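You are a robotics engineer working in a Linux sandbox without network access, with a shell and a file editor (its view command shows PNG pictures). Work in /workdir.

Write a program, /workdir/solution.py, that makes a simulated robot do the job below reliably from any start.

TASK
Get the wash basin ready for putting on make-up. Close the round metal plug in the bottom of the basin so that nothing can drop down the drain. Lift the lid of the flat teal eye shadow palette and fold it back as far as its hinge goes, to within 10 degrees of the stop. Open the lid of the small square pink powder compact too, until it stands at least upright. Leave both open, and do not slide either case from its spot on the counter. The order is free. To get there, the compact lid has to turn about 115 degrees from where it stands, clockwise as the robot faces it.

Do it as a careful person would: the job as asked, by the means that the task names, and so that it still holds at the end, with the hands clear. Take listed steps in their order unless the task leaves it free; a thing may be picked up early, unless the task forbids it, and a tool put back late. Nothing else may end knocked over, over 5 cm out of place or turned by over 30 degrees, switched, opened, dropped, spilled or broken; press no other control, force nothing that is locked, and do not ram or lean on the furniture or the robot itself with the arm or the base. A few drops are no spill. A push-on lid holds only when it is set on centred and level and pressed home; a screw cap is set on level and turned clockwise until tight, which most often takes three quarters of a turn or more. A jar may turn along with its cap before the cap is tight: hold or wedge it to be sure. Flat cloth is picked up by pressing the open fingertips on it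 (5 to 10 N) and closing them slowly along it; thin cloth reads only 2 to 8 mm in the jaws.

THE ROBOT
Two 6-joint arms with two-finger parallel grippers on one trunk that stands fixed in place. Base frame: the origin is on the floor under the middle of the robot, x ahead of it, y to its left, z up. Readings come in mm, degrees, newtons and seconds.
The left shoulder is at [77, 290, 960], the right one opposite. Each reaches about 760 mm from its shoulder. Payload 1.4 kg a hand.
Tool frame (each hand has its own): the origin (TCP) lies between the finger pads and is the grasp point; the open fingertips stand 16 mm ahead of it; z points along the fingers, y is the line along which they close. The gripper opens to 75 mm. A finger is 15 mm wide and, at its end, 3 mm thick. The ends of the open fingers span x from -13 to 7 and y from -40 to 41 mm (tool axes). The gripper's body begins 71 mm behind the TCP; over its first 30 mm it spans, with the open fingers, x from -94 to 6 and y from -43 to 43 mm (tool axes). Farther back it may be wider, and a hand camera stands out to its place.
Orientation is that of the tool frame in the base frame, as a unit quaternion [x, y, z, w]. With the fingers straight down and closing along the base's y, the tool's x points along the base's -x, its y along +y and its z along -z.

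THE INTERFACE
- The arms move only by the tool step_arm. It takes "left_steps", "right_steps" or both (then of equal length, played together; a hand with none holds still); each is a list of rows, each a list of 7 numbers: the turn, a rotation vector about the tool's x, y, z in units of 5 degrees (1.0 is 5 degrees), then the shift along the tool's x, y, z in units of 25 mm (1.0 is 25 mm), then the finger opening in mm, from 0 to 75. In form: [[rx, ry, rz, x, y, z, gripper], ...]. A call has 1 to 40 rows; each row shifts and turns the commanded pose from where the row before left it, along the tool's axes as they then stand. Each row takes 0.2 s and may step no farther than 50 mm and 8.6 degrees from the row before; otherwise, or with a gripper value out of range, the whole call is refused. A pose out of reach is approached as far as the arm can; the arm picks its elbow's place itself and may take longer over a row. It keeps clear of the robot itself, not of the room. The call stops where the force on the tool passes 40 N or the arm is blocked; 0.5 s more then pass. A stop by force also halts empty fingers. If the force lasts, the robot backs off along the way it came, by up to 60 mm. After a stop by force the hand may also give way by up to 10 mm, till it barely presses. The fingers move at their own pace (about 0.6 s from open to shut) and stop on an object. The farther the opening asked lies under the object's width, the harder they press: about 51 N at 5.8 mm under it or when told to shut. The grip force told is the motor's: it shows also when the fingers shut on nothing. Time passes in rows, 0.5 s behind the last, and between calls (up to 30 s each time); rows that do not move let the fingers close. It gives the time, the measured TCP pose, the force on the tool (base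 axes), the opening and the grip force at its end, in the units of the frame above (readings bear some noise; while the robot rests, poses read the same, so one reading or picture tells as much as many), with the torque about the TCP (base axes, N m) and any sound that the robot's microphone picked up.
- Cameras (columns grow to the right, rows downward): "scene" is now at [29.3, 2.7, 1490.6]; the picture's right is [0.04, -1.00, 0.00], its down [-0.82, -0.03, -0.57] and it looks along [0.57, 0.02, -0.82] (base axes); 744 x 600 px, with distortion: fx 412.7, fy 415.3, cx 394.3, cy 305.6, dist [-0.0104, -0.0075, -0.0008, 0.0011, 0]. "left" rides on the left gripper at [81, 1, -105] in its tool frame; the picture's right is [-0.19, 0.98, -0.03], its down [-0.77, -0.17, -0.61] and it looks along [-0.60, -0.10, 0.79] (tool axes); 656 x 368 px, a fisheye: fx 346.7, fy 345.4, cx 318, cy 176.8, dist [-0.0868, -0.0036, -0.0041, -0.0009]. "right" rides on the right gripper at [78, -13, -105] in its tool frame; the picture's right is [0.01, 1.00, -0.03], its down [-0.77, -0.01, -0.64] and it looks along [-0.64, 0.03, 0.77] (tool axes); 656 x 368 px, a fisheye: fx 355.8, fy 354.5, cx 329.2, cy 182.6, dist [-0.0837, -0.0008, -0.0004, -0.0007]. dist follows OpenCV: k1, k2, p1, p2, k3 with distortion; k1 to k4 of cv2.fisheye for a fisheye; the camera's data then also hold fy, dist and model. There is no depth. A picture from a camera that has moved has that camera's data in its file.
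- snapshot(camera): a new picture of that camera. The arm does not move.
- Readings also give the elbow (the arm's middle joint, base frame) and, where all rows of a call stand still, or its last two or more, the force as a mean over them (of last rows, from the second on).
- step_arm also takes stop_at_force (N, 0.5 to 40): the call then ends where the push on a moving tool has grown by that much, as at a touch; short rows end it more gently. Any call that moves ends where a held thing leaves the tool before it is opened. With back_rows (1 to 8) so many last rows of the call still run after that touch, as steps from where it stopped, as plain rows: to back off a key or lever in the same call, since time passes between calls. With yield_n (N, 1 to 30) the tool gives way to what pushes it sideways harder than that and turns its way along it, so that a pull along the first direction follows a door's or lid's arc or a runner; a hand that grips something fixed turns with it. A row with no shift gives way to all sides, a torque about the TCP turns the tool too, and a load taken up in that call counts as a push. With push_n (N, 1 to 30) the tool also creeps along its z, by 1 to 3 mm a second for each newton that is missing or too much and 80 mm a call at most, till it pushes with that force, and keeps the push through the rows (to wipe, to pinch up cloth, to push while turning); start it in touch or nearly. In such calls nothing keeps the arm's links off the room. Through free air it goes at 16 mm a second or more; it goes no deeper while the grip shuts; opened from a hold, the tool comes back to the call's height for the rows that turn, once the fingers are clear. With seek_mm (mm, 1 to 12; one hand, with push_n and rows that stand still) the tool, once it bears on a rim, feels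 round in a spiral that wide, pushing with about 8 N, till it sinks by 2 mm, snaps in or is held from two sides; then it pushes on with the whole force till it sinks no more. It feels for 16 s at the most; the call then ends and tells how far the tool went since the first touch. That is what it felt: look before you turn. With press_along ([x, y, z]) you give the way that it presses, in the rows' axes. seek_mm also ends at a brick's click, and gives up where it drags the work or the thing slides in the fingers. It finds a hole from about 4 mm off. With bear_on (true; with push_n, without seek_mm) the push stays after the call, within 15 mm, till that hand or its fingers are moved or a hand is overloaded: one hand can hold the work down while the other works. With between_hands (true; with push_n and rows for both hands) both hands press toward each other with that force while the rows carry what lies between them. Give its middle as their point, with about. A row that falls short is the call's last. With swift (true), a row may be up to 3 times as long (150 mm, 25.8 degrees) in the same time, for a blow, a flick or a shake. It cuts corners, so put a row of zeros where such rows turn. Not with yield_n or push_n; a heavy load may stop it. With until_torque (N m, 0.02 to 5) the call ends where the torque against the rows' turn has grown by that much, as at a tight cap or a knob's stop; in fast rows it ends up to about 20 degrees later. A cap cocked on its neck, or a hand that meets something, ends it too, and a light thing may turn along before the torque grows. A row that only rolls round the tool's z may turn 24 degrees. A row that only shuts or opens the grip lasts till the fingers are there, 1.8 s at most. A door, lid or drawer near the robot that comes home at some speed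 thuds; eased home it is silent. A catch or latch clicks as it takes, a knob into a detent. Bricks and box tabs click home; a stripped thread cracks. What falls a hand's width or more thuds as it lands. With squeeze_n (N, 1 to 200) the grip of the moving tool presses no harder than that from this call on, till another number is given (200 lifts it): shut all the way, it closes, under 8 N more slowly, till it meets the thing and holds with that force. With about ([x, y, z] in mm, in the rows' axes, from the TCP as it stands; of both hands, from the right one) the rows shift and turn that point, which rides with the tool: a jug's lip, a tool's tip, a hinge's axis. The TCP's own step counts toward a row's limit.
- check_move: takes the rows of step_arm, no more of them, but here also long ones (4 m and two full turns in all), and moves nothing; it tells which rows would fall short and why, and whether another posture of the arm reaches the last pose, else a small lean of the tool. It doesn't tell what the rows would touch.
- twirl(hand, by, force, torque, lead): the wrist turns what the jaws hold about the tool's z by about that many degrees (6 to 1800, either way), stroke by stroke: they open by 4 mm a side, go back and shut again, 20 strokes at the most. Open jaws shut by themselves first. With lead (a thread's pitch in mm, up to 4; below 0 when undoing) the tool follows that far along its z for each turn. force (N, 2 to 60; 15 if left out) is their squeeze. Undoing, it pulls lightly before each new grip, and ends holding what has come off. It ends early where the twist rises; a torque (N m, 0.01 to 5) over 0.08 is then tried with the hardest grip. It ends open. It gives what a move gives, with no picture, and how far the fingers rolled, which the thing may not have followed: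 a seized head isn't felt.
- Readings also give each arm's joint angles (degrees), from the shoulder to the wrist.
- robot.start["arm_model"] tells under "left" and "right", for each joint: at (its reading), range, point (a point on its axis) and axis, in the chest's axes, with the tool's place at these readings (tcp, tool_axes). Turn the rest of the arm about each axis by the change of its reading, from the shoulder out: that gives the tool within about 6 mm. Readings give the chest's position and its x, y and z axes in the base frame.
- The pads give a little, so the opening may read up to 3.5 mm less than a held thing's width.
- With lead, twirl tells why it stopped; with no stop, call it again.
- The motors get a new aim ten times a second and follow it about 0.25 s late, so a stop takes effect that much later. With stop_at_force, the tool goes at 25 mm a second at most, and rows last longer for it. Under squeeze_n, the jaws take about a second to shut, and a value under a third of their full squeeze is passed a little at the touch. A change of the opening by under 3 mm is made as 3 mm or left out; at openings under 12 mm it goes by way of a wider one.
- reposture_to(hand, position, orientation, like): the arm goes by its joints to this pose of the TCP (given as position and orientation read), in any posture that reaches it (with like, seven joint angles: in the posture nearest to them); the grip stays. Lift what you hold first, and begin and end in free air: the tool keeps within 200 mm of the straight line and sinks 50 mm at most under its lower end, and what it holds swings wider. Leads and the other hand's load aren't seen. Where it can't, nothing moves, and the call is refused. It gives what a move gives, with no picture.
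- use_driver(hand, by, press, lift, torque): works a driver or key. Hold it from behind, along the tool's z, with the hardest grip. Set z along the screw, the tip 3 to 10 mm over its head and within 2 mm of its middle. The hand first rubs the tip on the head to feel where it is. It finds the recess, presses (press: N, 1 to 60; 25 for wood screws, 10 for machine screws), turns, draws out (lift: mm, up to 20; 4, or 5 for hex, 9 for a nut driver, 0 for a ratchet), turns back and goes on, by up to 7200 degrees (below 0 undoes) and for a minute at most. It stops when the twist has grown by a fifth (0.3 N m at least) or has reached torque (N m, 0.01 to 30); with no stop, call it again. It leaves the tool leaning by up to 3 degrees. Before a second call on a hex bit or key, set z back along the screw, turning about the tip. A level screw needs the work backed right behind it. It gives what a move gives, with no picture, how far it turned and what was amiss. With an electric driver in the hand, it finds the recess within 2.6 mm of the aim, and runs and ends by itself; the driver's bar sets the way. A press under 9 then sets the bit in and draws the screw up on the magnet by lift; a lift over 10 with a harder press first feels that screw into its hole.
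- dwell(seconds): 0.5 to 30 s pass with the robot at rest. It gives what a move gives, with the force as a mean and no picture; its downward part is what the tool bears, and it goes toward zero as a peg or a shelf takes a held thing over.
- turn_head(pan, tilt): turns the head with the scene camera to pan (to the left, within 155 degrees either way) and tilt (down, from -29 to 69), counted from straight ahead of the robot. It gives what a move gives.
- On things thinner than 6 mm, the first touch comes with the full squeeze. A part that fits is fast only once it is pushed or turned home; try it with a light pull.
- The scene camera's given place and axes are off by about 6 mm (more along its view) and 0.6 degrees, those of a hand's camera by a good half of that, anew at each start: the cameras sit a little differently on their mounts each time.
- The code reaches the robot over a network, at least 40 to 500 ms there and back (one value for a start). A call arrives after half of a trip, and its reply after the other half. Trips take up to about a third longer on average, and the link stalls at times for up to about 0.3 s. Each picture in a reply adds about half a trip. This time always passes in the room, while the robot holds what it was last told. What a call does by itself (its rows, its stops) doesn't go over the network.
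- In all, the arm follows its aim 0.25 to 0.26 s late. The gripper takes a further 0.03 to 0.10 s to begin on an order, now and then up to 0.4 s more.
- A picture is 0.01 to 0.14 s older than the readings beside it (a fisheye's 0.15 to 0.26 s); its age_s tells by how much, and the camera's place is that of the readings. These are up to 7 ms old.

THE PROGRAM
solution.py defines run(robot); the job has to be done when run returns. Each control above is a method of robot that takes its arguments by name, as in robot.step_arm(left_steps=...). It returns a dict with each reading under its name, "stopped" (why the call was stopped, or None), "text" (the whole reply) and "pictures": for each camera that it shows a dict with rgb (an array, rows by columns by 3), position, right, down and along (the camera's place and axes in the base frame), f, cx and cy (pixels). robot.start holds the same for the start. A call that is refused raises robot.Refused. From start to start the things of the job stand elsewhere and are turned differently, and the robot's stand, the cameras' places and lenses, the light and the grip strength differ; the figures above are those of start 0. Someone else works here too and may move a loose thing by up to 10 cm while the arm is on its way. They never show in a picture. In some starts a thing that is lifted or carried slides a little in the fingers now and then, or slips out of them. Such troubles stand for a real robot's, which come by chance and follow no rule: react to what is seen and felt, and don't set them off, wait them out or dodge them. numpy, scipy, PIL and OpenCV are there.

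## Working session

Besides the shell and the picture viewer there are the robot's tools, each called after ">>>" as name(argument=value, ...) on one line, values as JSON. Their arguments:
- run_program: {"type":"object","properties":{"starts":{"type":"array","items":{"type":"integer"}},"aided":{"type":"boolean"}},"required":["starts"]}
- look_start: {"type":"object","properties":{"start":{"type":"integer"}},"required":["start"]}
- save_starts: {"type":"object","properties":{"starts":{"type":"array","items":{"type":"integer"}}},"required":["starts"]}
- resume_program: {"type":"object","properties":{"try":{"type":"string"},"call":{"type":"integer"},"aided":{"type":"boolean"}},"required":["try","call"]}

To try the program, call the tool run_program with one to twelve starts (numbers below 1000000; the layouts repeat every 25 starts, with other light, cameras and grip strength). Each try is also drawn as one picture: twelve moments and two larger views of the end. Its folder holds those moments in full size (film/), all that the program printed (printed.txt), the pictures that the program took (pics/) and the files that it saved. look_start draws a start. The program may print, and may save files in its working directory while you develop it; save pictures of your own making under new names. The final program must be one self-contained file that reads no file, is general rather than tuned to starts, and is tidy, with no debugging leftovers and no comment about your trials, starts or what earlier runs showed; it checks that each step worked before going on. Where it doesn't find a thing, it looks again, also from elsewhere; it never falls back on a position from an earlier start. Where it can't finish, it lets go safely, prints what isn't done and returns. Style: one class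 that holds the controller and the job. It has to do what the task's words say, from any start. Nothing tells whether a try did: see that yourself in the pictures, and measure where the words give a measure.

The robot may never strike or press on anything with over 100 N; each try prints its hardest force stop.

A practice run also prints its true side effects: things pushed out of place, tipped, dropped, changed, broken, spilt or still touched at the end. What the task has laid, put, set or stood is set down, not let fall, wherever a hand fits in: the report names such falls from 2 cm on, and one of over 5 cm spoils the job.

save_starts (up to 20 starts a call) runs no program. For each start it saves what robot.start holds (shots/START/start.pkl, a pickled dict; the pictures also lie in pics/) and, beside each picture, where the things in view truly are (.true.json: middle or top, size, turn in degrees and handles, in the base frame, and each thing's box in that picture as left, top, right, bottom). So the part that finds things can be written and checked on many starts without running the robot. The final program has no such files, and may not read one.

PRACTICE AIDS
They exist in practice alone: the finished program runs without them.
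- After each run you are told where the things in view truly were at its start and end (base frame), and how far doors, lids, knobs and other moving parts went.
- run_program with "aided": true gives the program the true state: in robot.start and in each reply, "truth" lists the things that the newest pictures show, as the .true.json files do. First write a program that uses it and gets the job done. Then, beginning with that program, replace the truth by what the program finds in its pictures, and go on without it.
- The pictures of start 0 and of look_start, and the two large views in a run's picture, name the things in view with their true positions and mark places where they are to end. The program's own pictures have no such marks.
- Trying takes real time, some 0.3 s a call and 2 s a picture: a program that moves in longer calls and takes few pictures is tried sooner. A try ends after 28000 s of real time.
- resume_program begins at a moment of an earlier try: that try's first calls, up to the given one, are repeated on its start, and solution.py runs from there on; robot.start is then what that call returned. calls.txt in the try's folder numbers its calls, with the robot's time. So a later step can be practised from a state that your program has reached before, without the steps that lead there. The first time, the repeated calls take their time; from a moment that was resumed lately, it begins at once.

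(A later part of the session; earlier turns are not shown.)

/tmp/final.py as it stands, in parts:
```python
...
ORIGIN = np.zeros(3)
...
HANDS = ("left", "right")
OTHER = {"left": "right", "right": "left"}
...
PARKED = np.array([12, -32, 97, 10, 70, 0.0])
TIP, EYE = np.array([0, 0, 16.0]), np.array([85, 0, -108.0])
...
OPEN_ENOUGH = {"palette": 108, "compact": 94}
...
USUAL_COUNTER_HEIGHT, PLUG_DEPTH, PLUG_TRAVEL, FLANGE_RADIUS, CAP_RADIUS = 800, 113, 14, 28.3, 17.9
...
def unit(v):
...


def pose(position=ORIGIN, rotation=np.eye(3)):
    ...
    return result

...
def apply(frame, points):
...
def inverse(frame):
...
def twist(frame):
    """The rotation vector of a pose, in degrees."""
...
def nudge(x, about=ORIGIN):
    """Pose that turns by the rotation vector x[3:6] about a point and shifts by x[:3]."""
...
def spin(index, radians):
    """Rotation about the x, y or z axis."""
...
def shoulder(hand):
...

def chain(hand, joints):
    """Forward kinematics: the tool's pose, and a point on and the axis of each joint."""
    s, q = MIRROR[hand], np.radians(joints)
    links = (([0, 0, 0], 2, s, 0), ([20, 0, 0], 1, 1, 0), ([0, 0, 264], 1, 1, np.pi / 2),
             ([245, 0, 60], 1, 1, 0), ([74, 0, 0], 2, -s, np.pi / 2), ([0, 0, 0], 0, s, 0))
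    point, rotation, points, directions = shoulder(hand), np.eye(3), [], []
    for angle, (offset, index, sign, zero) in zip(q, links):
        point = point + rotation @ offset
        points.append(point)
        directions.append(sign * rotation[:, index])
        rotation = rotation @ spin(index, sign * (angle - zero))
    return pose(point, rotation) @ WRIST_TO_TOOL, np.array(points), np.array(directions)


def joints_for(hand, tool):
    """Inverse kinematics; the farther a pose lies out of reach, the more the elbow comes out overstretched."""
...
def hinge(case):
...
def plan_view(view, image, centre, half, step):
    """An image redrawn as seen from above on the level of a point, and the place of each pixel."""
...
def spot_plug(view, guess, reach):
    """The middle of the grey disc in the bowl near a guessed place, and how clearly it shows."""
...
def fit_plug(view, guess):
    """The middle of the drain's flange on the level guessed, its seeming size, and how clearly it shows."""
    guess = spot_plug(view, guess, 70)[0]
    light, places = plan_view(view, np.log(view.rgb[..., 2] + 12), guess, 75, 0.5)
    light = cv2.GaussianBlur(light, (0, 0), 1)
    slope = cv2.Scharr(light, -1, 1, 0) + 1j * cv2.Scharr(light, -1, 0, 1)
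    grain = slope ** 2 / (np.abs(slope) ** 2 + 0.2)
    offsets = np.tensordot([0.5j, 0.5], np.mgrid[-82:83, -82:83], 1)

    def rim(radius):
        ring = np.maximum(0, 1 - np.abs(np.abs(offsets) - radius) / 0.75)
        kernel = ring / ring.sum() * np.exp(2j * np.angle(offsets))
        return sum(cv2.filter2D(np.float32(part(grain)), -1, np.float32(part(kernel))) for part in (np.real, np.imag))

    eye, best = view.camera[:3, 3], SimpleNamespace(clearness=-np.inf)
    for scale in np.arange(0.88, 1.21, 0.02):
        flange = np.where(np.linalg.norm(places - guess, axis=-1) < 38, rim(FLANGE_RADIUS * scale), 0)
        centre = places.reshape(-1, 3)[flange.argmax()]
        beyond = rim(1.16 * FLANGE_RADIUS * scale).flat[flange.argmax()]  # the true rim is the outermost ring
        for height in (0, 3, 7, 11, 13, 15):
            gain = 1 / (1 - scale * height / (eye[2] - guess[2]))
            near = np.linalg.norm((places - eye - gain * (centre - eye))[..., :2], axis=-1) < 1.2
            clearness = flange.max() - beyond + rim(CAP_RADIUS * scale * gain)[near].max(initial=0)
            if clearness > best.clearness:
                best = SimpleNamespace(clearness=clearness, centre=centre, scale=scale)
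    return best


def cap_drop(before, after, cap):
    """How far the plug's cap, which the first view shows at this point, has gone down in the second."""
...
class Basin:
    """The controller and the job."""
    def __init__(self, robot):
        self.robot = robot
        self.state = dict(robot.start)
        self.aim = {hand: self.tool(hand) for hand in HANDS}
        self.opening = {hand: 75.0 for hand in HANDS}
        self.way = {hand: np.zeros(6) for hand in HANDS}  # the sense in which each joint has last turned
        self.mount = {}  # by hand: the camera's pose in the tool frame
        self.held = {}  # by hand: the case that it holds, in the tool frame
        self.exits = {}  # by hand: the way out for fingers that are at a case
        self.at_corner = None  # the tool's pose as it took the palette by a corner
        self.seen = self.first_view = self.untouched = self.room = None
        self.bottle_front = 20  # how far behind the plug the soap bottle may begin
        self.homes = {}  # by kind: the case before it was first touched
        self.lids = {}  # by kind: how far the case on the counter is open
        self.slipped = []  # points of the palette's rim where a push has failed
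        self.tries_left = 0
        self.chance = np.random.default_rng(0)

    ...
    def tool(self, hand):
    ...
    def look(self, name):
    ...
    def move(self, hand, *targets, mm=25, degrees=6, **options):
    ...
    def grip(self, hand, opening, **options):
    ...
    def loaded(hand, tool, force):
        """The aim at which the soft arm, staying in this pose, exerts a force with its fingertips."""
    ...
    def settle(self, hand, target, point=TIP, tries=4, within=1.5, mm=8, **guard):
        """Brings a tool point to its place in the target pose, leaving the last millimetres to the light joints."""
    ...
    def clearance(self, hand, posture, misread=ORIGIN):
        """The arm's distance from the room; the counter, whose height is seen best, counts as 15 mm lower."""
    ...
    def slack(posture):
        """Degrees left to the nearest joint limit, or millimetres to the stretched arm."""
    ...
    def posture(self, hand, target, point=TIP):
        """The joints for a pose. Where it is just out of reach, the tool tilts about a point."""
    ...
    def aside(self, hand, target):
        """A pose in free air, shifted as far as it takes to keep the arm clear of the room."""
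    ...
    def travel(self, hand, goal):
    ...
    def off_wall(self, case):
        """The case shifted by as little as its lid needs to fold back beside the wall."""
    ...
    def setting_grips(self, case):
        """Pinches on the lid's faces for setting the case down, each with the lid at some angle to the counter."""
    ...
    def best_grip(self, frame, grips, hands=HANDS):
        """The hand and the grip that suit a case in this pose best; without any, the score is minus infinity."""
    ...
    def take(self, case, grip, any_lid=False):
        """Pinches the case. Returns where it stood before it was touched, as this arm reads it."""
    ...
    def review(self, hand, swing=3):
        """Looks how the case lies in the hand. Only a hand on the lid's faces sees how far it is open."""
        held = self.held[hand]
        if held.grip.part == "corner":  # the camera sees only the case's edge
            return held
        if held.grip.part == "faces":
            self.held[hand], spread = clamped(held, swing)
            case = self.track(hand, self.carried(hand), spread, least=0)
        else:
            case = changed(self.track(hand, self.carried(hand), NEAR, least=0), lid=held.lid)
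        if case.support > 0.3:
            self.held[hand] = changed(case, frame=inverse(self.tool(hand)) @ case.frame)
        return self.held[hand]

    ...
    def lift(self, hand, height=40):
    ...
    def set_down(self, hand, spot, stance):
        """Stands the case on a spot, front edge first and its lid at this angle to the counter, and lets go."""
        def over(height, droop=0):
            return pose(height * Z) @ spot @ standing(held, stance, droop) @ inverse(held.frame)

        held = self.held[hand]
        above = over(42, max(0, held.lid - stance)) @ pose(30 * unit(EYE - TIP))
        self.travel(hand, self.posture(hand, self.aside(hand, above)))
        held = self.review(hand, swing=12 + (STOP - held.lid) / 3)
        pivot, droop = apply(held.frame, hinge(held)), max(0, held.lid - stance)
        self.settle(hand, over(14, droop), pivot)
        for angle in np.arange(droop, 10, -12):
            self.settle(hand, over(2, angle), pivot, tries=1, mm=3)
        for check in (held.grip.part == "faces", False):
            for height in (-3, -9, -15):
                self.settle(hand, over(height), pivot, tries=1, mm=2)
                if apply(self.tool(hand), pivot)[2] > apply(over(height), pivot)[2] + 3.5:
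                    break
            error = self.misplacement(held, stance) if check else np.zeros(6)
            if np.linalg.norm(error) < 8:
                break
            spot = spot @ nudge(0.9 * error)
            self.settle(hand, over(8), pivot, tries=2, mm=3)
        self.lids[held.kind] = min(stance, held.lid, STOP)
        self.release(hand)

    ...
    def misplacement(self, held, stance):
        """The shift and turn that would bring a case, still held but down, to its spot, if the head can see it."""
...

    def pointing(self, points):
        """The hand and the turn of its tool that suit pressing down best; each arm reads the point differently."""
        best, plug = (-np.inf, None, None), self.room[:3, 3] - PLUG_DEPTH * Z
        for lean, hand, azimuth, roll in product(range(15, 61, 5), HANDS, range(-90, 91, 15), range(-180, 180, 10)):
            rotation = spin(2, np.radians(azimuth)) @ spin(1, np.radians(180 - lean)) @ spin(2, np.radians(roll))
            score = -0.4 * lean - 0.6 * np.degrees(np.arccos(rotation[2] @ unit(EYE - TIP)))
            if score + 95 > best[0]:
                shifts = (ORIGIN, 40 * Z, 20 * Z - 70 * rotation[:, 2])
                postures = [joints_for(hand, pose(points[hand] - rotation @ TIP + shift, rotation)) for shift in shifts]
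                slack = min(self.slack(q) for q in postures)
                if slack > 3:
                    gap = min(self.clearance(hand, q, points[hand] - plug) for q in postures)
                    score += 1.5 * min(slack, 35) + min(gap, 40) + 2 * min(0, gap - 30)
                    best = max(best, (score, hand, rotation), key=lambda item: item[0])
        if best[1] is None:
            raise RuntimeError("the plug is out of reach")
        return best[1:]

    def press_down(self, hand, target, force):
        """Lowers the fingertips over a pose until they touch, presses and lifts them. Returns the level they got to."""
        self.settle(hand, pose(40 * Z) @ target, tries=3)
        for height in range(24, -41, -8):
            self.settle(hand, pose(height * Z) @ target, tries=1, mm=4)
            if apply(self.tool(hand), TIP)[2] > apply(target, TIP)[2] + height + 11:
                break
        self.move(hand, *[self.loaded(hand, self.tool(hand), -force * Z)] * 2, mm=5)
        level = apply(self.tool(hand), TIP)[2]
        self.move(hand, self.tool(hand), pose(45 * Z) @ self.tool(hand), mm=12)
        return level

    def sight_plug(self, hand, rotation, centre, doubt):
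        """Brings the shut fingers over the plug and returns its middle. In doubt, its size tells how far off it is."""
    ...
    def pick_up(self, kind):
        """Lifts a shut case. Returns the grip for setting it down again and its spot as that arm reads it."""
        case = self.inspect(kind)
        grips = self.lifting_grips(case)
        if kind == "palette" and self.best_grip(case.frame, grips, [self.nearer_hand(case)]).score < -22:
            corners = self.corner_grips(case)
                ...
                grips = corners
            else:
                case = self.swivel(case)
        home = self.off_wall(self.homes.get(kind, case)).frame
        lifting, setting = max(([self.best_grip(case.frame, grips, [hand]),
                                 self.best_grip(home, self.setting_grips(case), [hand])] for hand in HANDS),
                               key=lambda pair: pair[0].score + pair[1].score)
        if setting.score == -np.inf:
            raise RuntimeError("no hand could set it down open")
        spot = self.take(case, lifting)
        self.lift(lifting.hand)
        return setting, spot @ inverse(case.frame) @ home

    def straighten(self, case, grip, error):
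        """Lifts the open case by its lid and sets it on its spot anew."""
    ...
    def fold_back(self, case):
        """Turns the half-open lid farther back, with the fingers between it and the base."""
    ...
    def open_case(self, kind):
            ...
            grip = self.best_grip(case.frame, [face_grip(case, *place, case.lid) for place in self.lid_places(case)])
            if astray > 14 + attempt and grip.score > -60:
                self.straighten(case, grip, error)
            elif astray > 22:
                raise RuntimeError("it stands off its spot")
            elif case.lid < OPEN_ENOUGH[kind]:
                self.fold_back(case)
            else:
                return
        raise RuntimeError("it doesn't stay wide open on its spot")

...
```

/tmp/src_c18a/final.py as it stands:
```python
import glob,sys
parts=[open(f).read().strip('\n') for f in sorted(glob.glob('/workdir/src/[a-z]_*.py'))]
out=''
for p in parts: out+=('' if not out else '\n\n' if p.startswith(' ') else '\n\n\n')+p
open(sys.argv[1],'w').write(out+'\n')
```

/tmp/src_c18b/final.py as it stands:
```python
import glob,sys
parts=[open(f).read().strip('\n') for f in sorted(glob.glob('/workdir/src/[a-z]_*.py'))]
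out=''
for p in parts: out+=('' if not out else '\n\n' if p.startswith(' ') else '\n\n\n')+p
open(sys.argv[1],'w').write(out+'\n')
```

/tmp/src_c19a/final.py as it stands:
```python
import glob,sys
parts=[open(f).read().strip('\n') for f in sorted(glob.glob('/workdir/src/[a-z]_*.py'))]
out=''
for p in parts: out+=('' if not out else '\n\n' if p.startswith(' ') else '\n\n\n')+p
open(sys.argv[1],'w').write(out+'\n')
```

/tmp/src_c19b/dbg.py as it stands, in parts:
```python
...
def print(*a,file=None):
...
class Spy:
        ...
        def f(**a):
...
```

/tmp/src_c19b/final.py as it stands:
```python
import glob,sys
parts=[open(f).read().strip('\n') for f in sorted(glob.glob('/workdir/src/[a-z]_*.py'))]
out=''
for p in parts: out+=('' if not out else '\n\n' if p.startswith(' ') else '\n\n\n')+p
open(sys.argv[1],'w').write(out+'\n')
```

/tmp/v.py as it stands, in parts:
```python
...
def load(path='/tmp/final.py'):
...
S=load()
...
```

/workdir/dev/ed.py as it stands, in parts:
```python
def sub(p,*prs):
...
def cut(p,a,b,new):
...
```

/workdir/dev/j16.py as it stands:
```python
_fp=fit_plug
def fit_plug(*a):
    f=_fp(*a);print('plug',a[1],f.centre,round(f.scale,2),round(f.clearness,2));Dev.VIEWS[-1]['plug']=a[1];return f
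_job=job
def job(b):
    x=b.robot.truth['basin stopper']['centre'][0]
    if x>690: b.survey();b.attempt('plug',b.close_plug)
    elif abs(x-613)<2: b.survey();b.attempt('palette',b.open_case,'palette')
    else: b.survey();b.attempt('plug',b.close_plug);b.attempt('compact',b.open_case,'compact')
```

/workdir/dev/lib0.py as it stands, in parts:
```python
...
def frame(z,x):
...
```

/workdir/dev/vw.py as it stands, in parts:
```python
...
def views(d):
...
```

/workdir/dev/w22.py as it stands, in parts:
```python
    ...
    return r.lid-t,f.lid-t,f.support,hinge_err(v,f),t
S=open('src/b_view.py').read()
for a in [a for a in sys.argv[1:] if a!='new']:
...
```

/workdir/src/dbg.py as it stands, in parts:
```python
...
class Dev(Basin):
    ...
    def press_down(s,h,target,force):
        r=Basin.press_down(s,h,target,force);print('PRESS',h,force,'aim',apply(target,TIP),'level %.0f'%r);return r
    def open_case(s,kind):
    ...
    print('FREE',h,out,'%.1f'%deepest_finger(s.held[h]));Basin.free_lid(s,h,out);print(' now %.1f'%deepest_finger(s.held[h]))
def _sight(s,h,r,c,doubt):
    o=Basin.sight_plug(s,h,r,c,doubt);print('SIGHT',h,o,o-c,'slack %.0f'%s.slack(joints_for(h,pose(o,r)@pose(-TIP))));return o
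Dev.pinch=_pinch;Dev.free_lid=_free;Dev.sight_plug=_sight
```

```bash
cd /workdir; for d in $(ls -td runs/* | head -2 | tac); do echo $d; head -3 $d/track.txt | grep -v ^right| cut -c1-250; done; for f in $(ls runs/*_start{20,120,320,345,5,105,205,305,330,30,355}/track.txt 2>/dev/null | awk -F'[/_]' '$2>=90'); do echo "$f: $(grep -E '^(ROOM|SETTING|SEEN|TAKE [a-z]* [a-z]* .*score -|Not done|  PLAN)' $f | cut -c1-95 | head -9 | tr '\n' '|')"; done
```

```text
runs/127_start348
left TIP [687.5  34.7 738.6] z [ 70.  -20.1 -68.5] q [20.1 73.1 58.4  1.8 93.  84.1] F [-4.9, 2.2, 2.4] 0.0
["left joints allow a turn about the tool's z of: [200.0, -30.0]"]
runs/128_start348
left TIP [669.9  42.  715.1] z [ 61.9 -18.  -76.4] q [19.7 74.  58.4  7.6 92.2 90.1] F [0.4, -0.5, 11.1] 0.0
["left joints allow a turn about the tool's z of: [200.0, -30.0]"]
runs/090_start30/track.txt: ROOM [ 12.4 -15.    2. ] -0.5|SETTING (0, -15, 1) 119 24|SEEN compact lid 114 [2. 3.] -1.0 true 115 off [2. 2. 0.] yaw -1|  PLAN 69 cost 64 [66. 20.] to [-11. -19.] 34.0|  PLAN -59 cost 54 [53. 36.] to [13. -4.] -20.0|  PLAN -34.0 cost 25 [-52. -35.] to [3. 9.] -58.0|  PLAN -14.0 cost 21 [-37. -36.] to [10.  0.] -82.0|  PLAN -14.0 cost 88 [-66.  19.] to [15. 31.] -130.0|  PLAN -14.0 cost 94 [-53. -35.] to [13. 39.] -130.0|
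runs/092_start105/track.txt: ROOM [ 3.9 19.   2. ] 0.5|SETTING (0, -15, 1) 119 24|SEEN compact lid 113 [1. 2.] -0.0 true 115 off [1. 1. 0.] yaw 0|  PLAN 69 cost 74 [68. 20.] to [-11. -18.] 34.0|  PLAN -59 cost 77 [-68.  20.] to [-5. 11.] -20.0|  PLAN 49.0 cost 68 [-55.  37.] to [ 10. -16.] 60.0|  PLAN 14.0 cost 36 [ 37. -36.] to [ -0. -17.] 68.0|  PLAN 14.0 cost 26 [ 54. -36.] to [  0. -21.] 74.0|TAKE palette left [56.9  0.   9.2] [-74.3   0.  -66.9] score -7.0|
runs/093_start120/track.txt: ROOM [-11.8 -12.2   8. ] -0.2|SETTING (0, 5, -1) 53 -18|SEEN compact lid 45 [ 0. -3.] -3.0 true 47 off [ 2. -3.  0.] yaw -2|SEEN compact lid 112 [ 2. -4.] -3.0 true 115 off [ 3. -4.  0.] yaw -2|SETTING (0, 35, -1) 119 22|SEEN palette lid 116 [ 6. -1.] 0.0 true 115 off [ 5. -2.  0.] yaw 0|
runs/095_start105/track.txt: ROOM [ 3.9 19.   2. ] 1.0|  PLAN 69 cost 79 [68. 20.] to [ -8. -12.] 23.0|  PLAN -59 cost 82 [-68.  20.] to [-5. 11.] -20.0|  PLAN 54.0 cost 63 [-55.  37.] to [ 10. -13.] 47.0|TAKE palette left [42.   1.  11.5] [ 86.6  -7.  -49.5] score -4.0|Not done: palette, as a pose is out of reach.|
runs/095_start30/track.txt: ROOM [ 13.5 -14.    2. ] -0.0|  PLAN 69 cost 75 [-53.  36.] to [ 8. -0.] 12.0|  PLAN -59 cost 55 [53. 36.] to [13. -4.] -20.0|  PLAN -34.0 cost 24 [-52. -35.] to [0. 8.] -57.0|  PLAN -14.0 cost 18 [-20. -36.] to [6. 5.] -79.0|SETTING (0, 10, -1) 45 -35|SEEN palette lid 33 [ 8. -3.] 1.0 true 34 off [ -1. -13.  -1.] yaw 1|SEEN palette lid 103 [ 35. -23.] 18.0 true 100 off [ 25. -33.  -1.] yaw 16|SEEN palette lid 103 [ 35. -23.] 17.0 true 100 off [ 25. -33.  -1.] yaw 16|
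runs/101_start105/track.txt: ROOM [ 3.9 19.   2. ] 1.0|  PLAN 69 cost 34 [27. 37.] pull to [-18.   0.] 12.0|  PLAN -59 cost 45 [-47.  37.] pull to [-17.   5.] -20.0|  PLAN 69.0 cost 35 [48. 37.] pull to [-17.  -2.] 20.0|  PLAN 79.0 cost 99 [47. 36.] pull to [-16.  -3.] 16.0|  PLAN 59.0 cost 61 [-55.  37.]  to [14.  3.] 38.0|  PLAN 29.0 cost 76 [47. 37.] pull to [ 16. -17.] 69.0|  PLAN 14.0 cost 105 [47. 36.] pull to [ 23. -23.] 69.0|Not done: palette, as the palette is out of the fingers' reach.|
runs/102_start105/track.txt: ROOM [ 3.9 19.   2. ] 0.5|TAKE palette left [-54.2  13.2   9. ] [ 24.9 -92.9 -27.6] score -1.0|SETTING (0, 10, -1) 45 -58|TAKE palette left [  0.  -15.6  56. ] [ 17.4 -49.2 -85.3] score -4.0|SEEN palette lid 47 [ 12. -11.] -1.0 true 45 off [ -4. -28.   0.] yaw -1|SEEN palette lid 117 [ 19. -12.] -0.0 true 115 off [  2. -29.   0.] yaw -1|SEEN palette lid 117 [ 19. -12.] -0.0 true 115 off [  2. -29.   0.] yaw -1|SEEN palette lid 117 [ 19. -12.] -0.0 true 115 off [  2. -29.   0.] yaw -1|Not done: palette, as it stands off its spot.|
runs/103_start105/track.txt: ROOM [ 3.9 19.   2. ] 0.5|SETTING (0, 10, -1) 45 -58|TAKE palette left [  0.  -15.3  55. ] [ 17.4 -49.2 -85.3] score -6.0|SEEN palette lid 46 [ 13. -11.] -1.0 true 45 off [ -3. -27.   0.] yaw -1|SEEN palette lid 117 [ 22. -13.] 2.0 true 115 off [  6. -30.   0.] yaw 1|SEEN palette lid 117 [ 22. -13.] 2.0 true 115 off [  6. -30.   0.] yaw 1|SEEN palette lid 117 [ 22. -13.] 2.0 true 115 off [  6. -30.   0.] yaw 1|Not done: palette, as it stands off its spot.|
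runs/106_start205/track.txt: ROOM [7.4 6.3 2. ] -0.0|SETTING (0, -15, 1) 119 24|SEEN compact lid 114 [2. 3.] -1.0 true 115 off [2. 3. 0.] yaw -1|SETTING (0, 10, -1) 45 -56|SEEN palette lid 47 [-6. -1.] -0.0 true 46 off [-19. -15.   0.] yaw -2|SEEN palette lid 113 [-1. -3.] 2.0 true 114 off [-14. -16.   0.] yaw 2|
runs/115_start320/track.txt: ROOM [-5.7 -3.5  8. ] -0.2|SETTING (0, 10, -1) 53 -14|SEEN compact lid 47 [ 5. -1.] 0.0 true 47 off [ 5. -2.  0.] yaw 1|SEEN compact lid 114 [7. 0.] 0.0 true 115 off [8. 0. 0.] yaw 0|SETTING (0, 40, -1) 119 21|SEEN palette lid 115 [3. 4.] -0.0 true 115 off [1. 4. 0.] yaw 0|
runs/126_start345/track.txt: ROOM [ 2.4 -1.6  8. ] -0.7|SETTING (0, 10, -1) 53 -14|SEEN compact lid 22 [-4. 12.] 6.0 true 18 off [-4. 13.  0.] yaw 5|SEEN compact lid 114 [-15.  -0.] 4.0 true 114 off [-16.  -0.   0.] yaw 5|
runs/126_start355/track.txt: ROOM [18.2  6.8  2. ] -0.5|Not done: palette, as no hand could set it down open.|
```

```bash
cd /workdir; cat >> /tmp/v.py <<'E'
import pickle
sys.modules['solution']=S
def state(run,mark):
    L=pickle.load(open('/workdir/runs/%s/log.pkl'%run,'rb'));b=S.Basin.__new__(S.Basin);b.__dict__.update(pickle.loads(L['marks'][mark][1]));return b,L
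globals().update({k:v for k,v in vars(S).items() if not k.startswith('__')})
E
python - <<'E'
exec(open('/tmp/v.py').read())
b,L=state('126_start348','plug');plug=b.room[:3,3]-PLUG_DEPTH*Z
for P in (plug,np.array([699.3,39.5,691.3])):
    h,R=b.pointing(dict.fromkeys(HANDS,P));q=joints_for(h,pose(P-R@TIP,R));print(P,h,R[:,2]*100,q,'slack %.0f gap %.0f'%(b.slack(q),b.clearance(h,q,P-plug)))
for lean in range(34,54,2):
    best=[]
    for az,roll in product(range(-90,91,5),range(-180,180,5)):
        R=spin(2,np.radians(az))@spin(1,np.radians(180-lean))@spin(2,np.radians(roll))
        qs=[joints_for('left',pose(P-R@TIP+s,R)) for s in (ORIGIN,40*Z)]
        sl=min(b.slack(q) for q in qs)
        if sl>3: best.append((round(b.clearance('left',qs[0],P-plug)),round(sl),az,roll))
    print(lean,sorted(best)[-3:])
b,L=state('126_start345','down153');h,home,stance=b.args;held=b.held[h]
for e in L['log']:
    if 153<=e['n']<=168: 
        T=inverse(home)@e['tool'];print(e['n'],e['h'],'tip',apply(T,TIP),'z',T[:3,2]*100,'pivot',apply(T@held.frame,hinge(held)),e['g'],'aimtip',apply(inverse(home)@e['aim'],TIP),'gap %.0f'%b.clearance(h,e['q']))
print(hinge(held))
E
sed -n '/down153/,/spread168/p' runs/126_start345/track.txt | cut -c1-150
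```

```text
[713.7  42.1 687. ] left [ 68.3 -18.3 -70.7] [18.6 91.6 30.3 13.1 92.6 82.6] slack 5 gap 2
[699.3  39.5 691.3] left [ 62.1 -16.6 -76.6] [19.2 87.6 35.5 17.  92.7 93.3] slack 9 gap 6
34 []
36 [(-1, 5, -15, -105), (-1, 5, -5, -100), (2, 4, -10, -100)]
38 [(9, 4, -5, -85), (9, 5, -10, -90), (10, 3, -15, -90)]
40 [(9, 4, -15, -80), (9, 4, -5, -75), (10, 4, -10, -75)]
42 [(9, 5, -35, 65), (9, 7, -45, 70), (10, 4, -45, 65)]
44 [(9, 7, -45, 60), (10, 5, -45, 55), (10, 6, -40, 55)]
46 [(7, 6, -55, 60), (7, 8, -50, 55), (7, 10, -50, 60)]
48 [(4, 7, -60, 65), (4, 15, -50, 60), (5, 11, -55, 60)]
50 [(1, 11, -60, 65), (1, 15, -55, 60), (1, 20, -50, 60)]
52 [(-3, 28, -45, 60), (-2, 15, -60, 65), (-2, 22, -55, 65)]
153 right tip [ 81.8  37.6 592.5] z [13.2 96.5 22.5] pivot [ 83.2  71.7 595.3] 75.0 aimtip [ 83.2  33.9 595.8] gap 213
154 left tip [-25.3  39.1 139.2] z [ 16.5 -57.3 -80.2] pivot [-24.   22.6 109.2] 4.7 aimtip [-23.4  40.2 138.5] gap 87
156 left tip [-2.4 23.6 97. ] z [ 17.5 -59.3 -78.6] pivot [-0.8  6.2 67.5] 4.7 aimtip [-1.6 22.6 95.6] gap 61
157 left tip [-1.6 23.7 96. ] z [ 17.9 -59.3 -78.5] pivot [ 0.1  6.3 66.5] 4.7 aimtip [-2.1 23.1 92.7] gap 60
158 left tip [-2.8 23.5 93.4] z [ 17.5 -59.3 -78.6] pivot [-1.3  6.  64. ] 4.7 aimtip [-3.2 23.4 90.4] gap 59
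159 left tip [-3.2 23.6 79. ] z [ 16.3 -59.3 -78.8] pivot [-2.1  6.2 49.5] 4.7 aimtip [-2.8 23.9 77.6] gap 55
160 left tip [-0.3 15.3 76.7] z [ 17.  -59.  -78.9] pivot [ 1.  -2.  47.2] 4.7 aimtip [-1.7 14.7 73.8] gap 49
161 left tip [-3.4  7.  67.5] z [ 16.3 -59.1 -79. ] pivot [ -2.3 -10.3  37.9] 4.7 aimtip [-3.7  5.7 65.1] gap 40
162 left tip [-0.8 -5.2 64.3] z [ 17.6 -60.3 -77.8] pivot [  0.8 -23.   35. ] 4.7 aimtip [-2.7 -1.4 57.1] gap 32
163 left tip [ 0.  -8.2 60.7] z [ 18.8 -62.3 -75.9] pivot [  2.1 -26.8  31.9] 4.7 aimtip [-4.5 -2.2 32. ] gap 30
165 left tip [-2.1 -5.5 48.2] z [ 18.5 -59.4 -78.3] pivot [ -0.2 -23.   18.7] 39.4 aimtip [-4.5 -2.2 32. ] gap 28
166 left tip [-30.9  30.   80.8] z [ 15.4 -57.9 -80.1] pivot [-30.1  13.1  51. ] 39.7 aimtip [-30.4  35.   85.3] gap 43
167 left tip [-172.8  262.5  579.1] z [92.7 26.4 26.6] pivot [-141.5  275.7  584. ] 39.7 aimtip [-173.2  261.   580.5] gap 213
[  0.  -25.3  10.8]
MARK down153 153 242.0
155 l sup 0.77 k0.922 L107 [ -2.3 -39.4  44.7] y [ 0 55 17] 4.7 106.6
164 s sup 0.55 k0.918 L54 [-0.6 -0.5  0. ] y [ 5 57  0] False 5.0
CHECK compact sup 0.55 [ 1. -0.] 5.0  true 5 off [ 2. -0. -3.] yaw 2 0
DOWN compact 53
168 s sup 1.00 k0.918 L22 [11.3 -5.9  0. ] y [ 6 57  0] False 18.2
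SEEN compact lid 22 [-4. 12.] 6.0 true 18 off [-4. 13.  0.] yaw 5
MARK spread168 168 271.7
```

```bash
cd /workdir; python - <<'E'
exec(open('/tmp/v.py').read())
import time
V=[NS(**v) for v in pickle.load(open('runs/126_start352/views.pkl','rb')) if 'plug' in v]
for v in V:
    v.rgb=v.rgb.astype(np.float32)
    p,c=spot_plug(v,v.plug,70);real=S.spot_plug
    S.spot_plug=lambda view,g,r:(g,0)
    t=time.time();f=S.fit_plug(v,v.plug);S.spot_plug=real
    print(v.plug,p,round(float(c),3),'|',f.centre,round(f.scale,2),round(float(f.clearness),2),round(time.time()-t,1))
E
```

```text
[709.3 194.6 687. ] [712.3 203.6 687. ] 0.014 | [712.3 205.6 687. ] 1.16 0.78 1.9
[705.3 200.1 700.7] [754.8 239.1 700.7] 0.017 | [704.8 200.1 700.7] 1.08 0.91 1.7
[709.3 194.6 687. ] [758.8 242.6 687. ] 0.01 | [713.3 204.1 687. ] 1.12 0.85 1.8
[709.3 194.6 687. ] [712.3 202.1 687. ] 0.016 | [711.3 204.6 687. ] 1.14 0.85 1.7
[705.2 199.9 699.2] [756.2 241.9 699.2] 0.024 | [706.2 199.4 699.2] 1.08 0.95 1.9
```

```bash
cd /workdir; python - <<'E'
exec(open('dev/ed.py').read())
sub('src/b_view.py','''    guess = spot_plug(view, guess, 70)[0]
    light, places = plan_view(view, np.log(view.rgb[..., 2] + 12), guess, 75, 0.5)''',
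'''    light, places = plan_view(view, np.log(view.rgb[..., 2] + 12), guess, 75, 0.5)''')
cut('src/f_plug.py','    def pointing(self, points):','    def press_down(','''    def pointing_worth(self, hand, rotation, point, floor=-np.inf):
        """How well a turn of the tool suits pressing down on the plug, which this arm reads at the point given."""
        lean, slant = np.degrees(np.arccos([-rotation[2, 2], rotation[2] @ unit(EYE - TIP)]))
        score = -0.4 * lean - 0.6 * slant
        if score + 95 < floor:
            return -np.inf
        shifts = (ORIGIN, 40 * Z, 20 * Z - 70 * rotation[:, 2])
        postures = [joints_for(hand, pose(point - rotation @ TIP + shift, rotation)) for shift in shifts]
        slack = min(self.slack(q) for q in postures)
        if slack < 3:
            return -np.inf
        gap = min(self.clearance(hand, q, point + PLUG_DEPTH * Z - self.room[:3, 3]) for q in postures)
        score -= 30 * sum(side == hand and np.linalg.norm(twist(rotation @ used.T)) < 40 for side, used in self.pointed)
        return score + 1.5 * min(slack, 35) + min(gap, 40) + 2 * min(0, gap - 30) + 5 * min(0, gap - 15)

    def pointing(self, points):
        """The hand and the turn of its tool that suit pressing down best; each arm reads the point differently."""
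        best = (-np.inf, None, None)
        for lean, hand, azimuth, roll in product(range(15, 61, 5), HANDS, range(-90, 91, 15), range(-180, 180, 10)):
            rotation = spin(2, np.radians(azimuth)) @ spin(1, np.radians(180 - lean)) @ spin(2, np.radians(roll))
            worth = self.pointing_worth(hand, rotation, points[hand], best[0])
            best = max(best, (worth, hand, rotation), key=lambda item: item[0])
        if best[1] is None:
            raise RuntimeError("the plug is out of reach")
        return best[1:]

''')
cut('src/f_plug.py','    def press_down(',None,'''    def sight_plug(self, hand, rotation, centre):
        """Brings the shut fingers over the plug and returns its middle; its seeming size tells how far off it is."""
        self.travel(OTHER[hand], PARKED)
        self.opening[hand] = 0.0
        for height, back in ((50, 90), (20, 70)):
            self.travel(hand, self.posture(hand, pose(centre + height * Z, rotation) @ pose(-back * Z - TIP)))
            view = self.look(hand)
            plug = fit_plug(view, spot_plug(view, centre, 70)[0])
            if plug.clearness < 0.55:  # glare washes out the plug's colour, but not its rings
                plug = fit_plug(view, centre)
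            if plug.clearness < 0.55:
                self.pointed.append((hand, rotation))
                raise RuntimeError(f"the {hand} camera doesn't make out the plug")
            eye = view.camera[:3, 3]
            centre = eye + (plug.centre - eye) / plug.scale ** 0.4
        return centre

    def face_plug(self, centres):
        """Sights the plug, noting where the arm reads it. Returns the hand and its pose for pressing."""
        def worth(tilt):
            return self.pointing_worth(hand, tilt @ rotation, centres[hand]) - 2 * np.linalg.norm(twist(tilt))

        tilts = Rotation.from_rotvec(list(product(range(-8, 9, 2), repeat=3)), degrees=True).as_matrix()
        for _ in range(4):
            hand, rotation = self.pointing(centres)
            centres[hand] = self.sight_plug(hand, rotation, centres[hand])
            best = max(tilts, key=worth)
            if worth(best) > -np.inf:
                self.pointed.append((hand, rotation))
                return hand, pose(centres[hand], best @ rotation) @ pose(-TIP)
        raise RuntimeError("the plug is out of reach")

    def press_down(self, hand, target, force):
        """Lowers the fingertips over a pose until they touch, presses and lifts them."""
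        self.settle(hand, pose(40 * Z) @ target, tries=3)
        for height in range(24, -41, -8):
            self.settle(hand, pose(height * Z) @ target, tries=1, mm=4)
            if apply(self.tool(hand), TIP)[2] > apply(target, TIP)[2] + height + 11:
                break
        self.move(hand, *[self.loaded(hand, self.tool(hand), -force * Z)] * 2, mm=5)
        self.move(hand, self.tool(hand), pose(45 * Z) @ self.tool(hand), mm=12)

    def close_plug(self):
        """Presses on the plug with shut fingertips until the head's camera sees that it has gone all the way down."""
        centre = self.room[:3, 3] - PLUG_DEPTH * Z
        centres = dict.fromkeys(HANDS, centre)
        for force, enough in ((7, PLUG_TRAVEL), (12, PLUG_TRAVEL - 1), (18, PLUG_TRAVEL - 1.5)):
            hand, target = self.face_plug(centres)
            self.press_down(hand, target, force)
            self.move(hand, self.aside(hand, self.aim[hand] @ pose(-80 * Z)))
            self.travel(hand, PARKED)
            if cap_drop(self.first_view, self.look("scene"), centre + PLUG_TRAVEL * Z) >= enough:
                return
        raise RuntimeError("the plug doesn't go all the way down")
''')
sub('src/a_head.py','''        self.slipped = []''','''        self.pointed = []  # the hands and their turns that have been tried on the plug
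        self.slipped = []''')
sub('src/e_case.py','''        for angle in np.arange(droop, 10, -12):
            self.settle(hand, over(2, angle), pivot, tries=1, mm=3)
        for check in (held.grip.part == "faces", False):
            for height in (-3, -9, -15):
                self.settle(hand, over(height), pivot, tries=1, mm=2)
                if apply(self.tool(hand), pivot)[2] > apply(over(height), pivot)[2] + 3.5:
                    break
            error = self.misplacement(held, stance) if check else np.zeros(6)
            if np.linalg.norm(error) < 8:
                break
            spot = spot @ nudge(0.9 * error)
''','''        arc = [(2, angle) for angle in np.arange(droop, 6, -9)]
        for check in (held.grip.part == "faces", False):
            for height, angle in arc + [(-3, 0), (-9, 0), (-15, 0)]:
                self.settle(hand, over(height, angle), pivot, tries=1, mm=2)
                if excess(over(height, angle)) > (5.5 if angle else 3.5) and angle < 35:
                    break
            error = self.misplacement(held, stance) if check else np.zeros(6)
            if np.linalg.norm(error) < 8:
                break
            spot, arc = pose(max(0, excess(over(0))) * Z) @ spot @ nudge(0.9 * error), []
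''','''        held = self.held[hand]
        above = over(42,''','''        def excess(target):
            return (apply(self.tool(hand), pivot) - apply(target, pivot))[2]

        held = self.held[hand]
        above = over(42,''')
sub('src/g_run.py','''        home = self.off_wall(self.homes.get(kind, case)).frame
        lifting, setting = max(([self.best_grip(case.frame, grips, [hand]),
                                 self.best_grip(home, self.setting_grips(case), [hand])] for hand in HANDS),
                               key=lambda pair: pair[0].score + pair[1].score)
        if setting.score == -np.inf:
            raise RuntimeError("no hand could set it down open")
        spot = self.take(case, lifting)
        self.lift(lifting.hand)
        return setting, spot @ inverse(case.frame) @ home
''','''        home, settings = self.off_wall(self.homes.get(kind, case)).frame, self.setting_grips(case)
        for shift in range(0, 41, 8):  # the head may see the case farther off than it lies
            lifting, setting = max(([self.best_grip(case.frame, grips, [hand]),
                                     self.best_grip(drawn_in(hand, home, shift), settings, [hand])] for hand in HANDS),
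                                   key=lambda pair: pair[0].score + pair[1].score)
            if setting.score > -np.inf:
                break
        else:
            raise RuntimeError("no hand could set it down open")
        hand, spot = lifting.hand, self.take(case, lifting) @ inverse(case.frame) @ home
        self.lift(hand)
        spots = [drawn_in(hand, spot, shift) for shift in range(0, 21, 4)]
        return setting, next((s for s in spots if self.slack(joints_for(hand, s @ setting.later[-1])) > 0), spot)
''','''            if astray > 14 + attempt and grip.score > -60:
                self.straighten(case, grip, error)
            elif astray > 22:
                raise RuntimeError("it stands off its spot")
            elif case.lid < OPEN_ENOUGH[kind]:
                self.fold_back(case)
            else:
''','''            if astray > 14 + attempt and grip.score > -60 and case.lid > 35:
                self.straighten(case, grip, error)
            elif case.lid < OPEN_ENOUGH[kind]:
                self.fold_back(case)
            elif astray > 22:
                raise RuntimeError("it stands off its spot")
            else:
''')
sub('src/a_head.py','''def chain(hand, joints):''','''def drawn_in(hand, frame, distance):
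    """A pose shifted on its level toward an arm's shoulder."""
    return pose(distance * unit((shoulder(hand) - frame[:3, 3]) * [1, 1, 0])) @ frame


def chain(hand, joints):''')
sub('src/dbg.py',"""        r=Basin.press_down(s,h,target,force);print('PRESS',h,force,'aim',apply(target,TIP),'level %.0f'%r);return r""",
"""        q=joints_for(h,target);Basin.press_down(s,h,target,force);P=apply(target,TIP)
        print('PRESS',h,force,'aim',P,'z',target[:3,2]*100,'slack %.0f gap %.0f'%(s.slack(q),s.clearance(h,q,P+PLUG_DEPTH*Z-s.room[:3,3])),'got',apply(s.LOG[-2]['tool'],TIP)-P)""",
"def _sight(s,h,r,c,doubt):\n    o=Basin.sight_plug(s,h,r,c,doubt);print('SIGHT',h,o,o-c,","def _sight(s,h,r,c):\n    o=Basin.sight_plug(s,h,r,c);print('SIGHT',h,o,o-c,r[:,2]*100,")
E
sed -i 's/if x>690: b.survey/if x>685: b.survey/' dev/j16.py; cat dev/j11.py dev/j16.py > dev/j17.py; src/mk j17; awk 'length>120' /tmp/final.py
python - <<'E'
exec(open('/tmp/v.py').read())
import time
b,L=state('126_start348','plug');b.pointed=[];plug=b.room[:3,3]-PLUG_DEPTH*Z
S.Basin.sight_plug=lambda s,h,r,c:(print(' sight',h,r[:,2]*100),np.array([699.3,39.5,691.3]))[1]
C=dict.fromkeys(HANDS,plug)
for i in range(3):
    t=time.time();h,T=b.face_plug(C);q=joints_for(h,T);print(h,T[:3,2]*100,q,'slack %.0f gap %.0f'%(b.slack(q),b.clearance(h,q,C[h]-plug)),'%.1f s'%(time.time()-t))
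E
```

```text
undefined: set() unused: {'_job', 'time'}
 sight left [ 68.3 -18.3 -70.7]
left [ 63.2 -13.2 -76.4] [20.  90.5 27.8 21.8 95.3 81.9] slack 4 gap 10 2.4 s
 sight left [ 50.  -50.  -70.7]
left [ 47.5 -50.  -72.4] [ 21.1  89.8  28.9  20.5  72.8 -76.9] slack 4 gap 10 2.5 s
 sight left [ 62.1 -16.6 -76.6]
left [ 62.1 -16.6 -76.6] [19.3 90.5 28.2 21.4 92.7 83.3] slack 4 gap 9 2.5 sTraceback (most recent call last):
  File "<stdin>", line 87, in <module>
  File "<string>", line 4, in sub
AssertionError: ('/workdir/src/a_head.py', '        self.slipped = []')
```

```bash
cd /workdir; diff -rq src /tmp/src_c19b; grep -n "self.slipped = \|self.pointed\|drawn_in\|def excess" src/*.py | cut -c1-140; ls runs | sort -n | tail -3
```

```text
Files src/b_view.py and /tmp/src_c19b/b_view.py differ
Files src/f_plug.py and /tmp/src_c19b/f_plug.py differ
src/c_robot.py:20:        self.slipped = []  # points of the palette's rim where a push has failed
src/f_plug.py:16:        score -= 30 * sum(side == hand and np.linalg.norm(twist(rotation @ used.T)) < 40 for side, used in self.pointed)
src/f_plug.py:41:                self.pointed.append((hand, rotation))
src/f_plug.py:58:                self.pointed.append((hand, rotation))
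126_start355
127_start348
128_start348
```

```bash
cd /workdir; python - <<'E' && src/mk j17; awk 'length>120' /tmp/final.py; diff -rq src /tmp/src_c19b; cat dev/j16.py
exec(open('dev/ed.py').read())
sub('src/c_robot.py','''        self.slipped = []''','''        self.pointed = []  # the hands and their turns that have been tried on the plug
        self.slipped = []''')
sub('src/e_case.py','''        for angle in np.arange(droop, 10, -12):
            self.settle(hand, over(2, angle), pivot, tries=1, mm=3)
        for check in (held.grip.part == "faces", False):
            for height in (-3, -9, -15):
                self.settle(hand, over(height), pivot, tries=1, mm=2)
                if apply(self.tool(hand), pivot)[2] > apply(over(height), pivot)[2] + 3.5:
                    break
            error = self.misplacement(held, stance) if check else np.zeros(6)
            if np.linalg.norm(error) < 8:
                break
            spot = spot @ nudge(0.9 * error)
''','''        arc = [(2, angle) for angle in np.arange(droop, 6, -9)]
        for check in (held.grip.part == "faces", False):
            for height, angle in arc + [(-3, 0), (-9, 0), (-15, 0)]:
                self.settle(hand, over(height, angle), pivot, tries=1, mm=2)
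                if excess(over(height, angle)) > (5.5 if angle else 3.5) and angle < 35:
                    break
            error = self.misplacement(held, stance) if check else np.zeros(6)
            if np.linalg.norm(error) < 8:
                break
            spot, arc = pose(max(0, excess(over(0))) * Z) @ spot @ nudge(0.9 * error), []
''','''        held = self.held[hand]
        above = over(42,''','''        def excess(target):
            return (apply(self.tool(hand), pivot) - apply(target, pivot))[2]

        held = self.held[hand]
        above = over(42,''')
sub('src/g_run.py','''        home = self.off_wall(self.homes.get(kind, case)).frame
        lifting, setting = max(([self.best_grip(case.frame, grips, [hand]),
                                 self.best_grip(home, self.setting_grips(case), [hand])] for hand in HANDS),
                               key=lambda pair: pair[0].score + pair[1].score)
        if setting.score == -np.inf:
            raise RuntimeError("no hand could set it down open")
        spot = self.take(case, lifting)
        self.lift(lifting.hand)
        return setting, spot @ inverse(case.frame) @ home
''','''        home, settings = self.off_wall(self.homes.get(kind, case)).frame, self.setting_grips(case)
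        for shift in range(0, 41, 8):  # the head may see the case farther off than it lies
            lifting, setting = max(([self.best_grip(case.frame, grips, [hand]),
                                     self.best_grip(drawn_in(hand, home, shift), settings, [hand])] for hand in HANDS),
                                   key=lambda pair: pair[0].score + pair[1].score)
            if setting.score > -np.inf:
                break
        else:
            raise RuntimeError("no hand could set it down open")
        hand, spot = lifting.hand, self.take(case, lifting) @ inverse(case.frame) @ home
        self.lift(hand)
        spots = [drawn_in(hand, spot, shift) for shift in range(0, 21, 4)]
        return setting, next((s for s in spots if self.slack(joints_for(hand, s @ setting.later[-1])) > 0), spot)
''','''            if astray > 14 + attempt and grip.score > -60:
                self.straighten(case, grip, error)
            elif astray > 22:
                raise RuntimeError("it stands off its spot")
            elif case.lid < OPEN_ENOUGH[kind]:
                self.fold_back(case)
            else:
''','''            if astray > 14 + attempt and grip.score > -60 and case.lid > 35:
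                self.straighten(case, grip, error)
            elif case.lid < OPEN_ENOUGH[kind]:
                self.fold_back(case)
            elif astray > 22:
                raise RuntimeError("it stands off its spot")
            else:
''',
'''        hand, spot = lifting.hand, self.take(case, lifting) @ inverse(case.frame) @ home
''','''        spot, hand = self.take(case, lifting) @ inverse(case.frame) @ home, lifting.hand
''')
sub('src/a_head.py','''def chain(hand, joints):''','''def drawn_in(hand, frame, distance):
    """A pose shifted on its level toward an arm's shoulder."""
    return pose(distance * unit((shoulder(hand) - frame[:3, 3]) * [1, 1, 0])) @ frame


def chain(hand, joints):''')
sub('src/dbg.py',"""        r=Basin.press_down(s,h,target,force);print('PRESS',h,force,'aim',apply(target,TIP),'level %.0f'%r);return r""",
"""        q=joints_for(h,target);Basin.press_down(s,h,target,force);P=apply(target,TIP)
        print('PRESS',h,force,'aim',P,'z',target[:3,2]*100,'slack %.0f gap %.0f'%(s.slack(q),s.clearance(h,q,P+PLUG_DEPTH*Z-s.room[:3,3])),'got',apply(s.LOG[-2]['tool'],TIP)-P)""",
"def _sight(s,h,r,c,doubt):\n    o=Basin.sight_plug(s,h,r,c,doubt);print('SIGHT',h,o,o-c,","def _sight(s,h,r,c):\n    o=Basin.sight_plug(s,h,r,c);print('SIGHT',h,o,o-c,r[:,2]*100,")
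E
```

```text
undefined: set() unused: {'time', '_job'}
Files src/a_head.py and /tmp/src_c19b/a_head.py differ
Files src/b_view.py and /tmp/src_c19b/b_view.py differ
Files src/c_robot.py and /tmp/src_c19b/c_robot.py differ
Files src/dbg.py and /tmp/src_c19b/dbg.py differ
Files src/e_case.py and /tmp/src_c19b/e_case.py differ
Files src/f_plug.py and /tmp/src_c19b/f_plug.py differ
Files src/g_run.py and /tmp/src_c19b/g_run.py differ
_fp=fit_plug
def fit_plug(*a):
    f=_fp(*a);print('plug',a[1],f.centre,round(f.scale,2),round(f.clearness,2));Dev.VIEWS[-1]['plug']=a[1];return f
_job=job
def job(b):
    x=b.robot.truth['basin stopper']['centre'][0]
    if x>685: b.survey();b.attempt('plug',b.close_plug)
    elif abs(x-613)<2: b.survey();b.attempt('palette',b.open_case,'palette')
    else: b.survey();b.attempt('plug',b.close_plug);b.attempt('compact',b.open_case,'compact')
```

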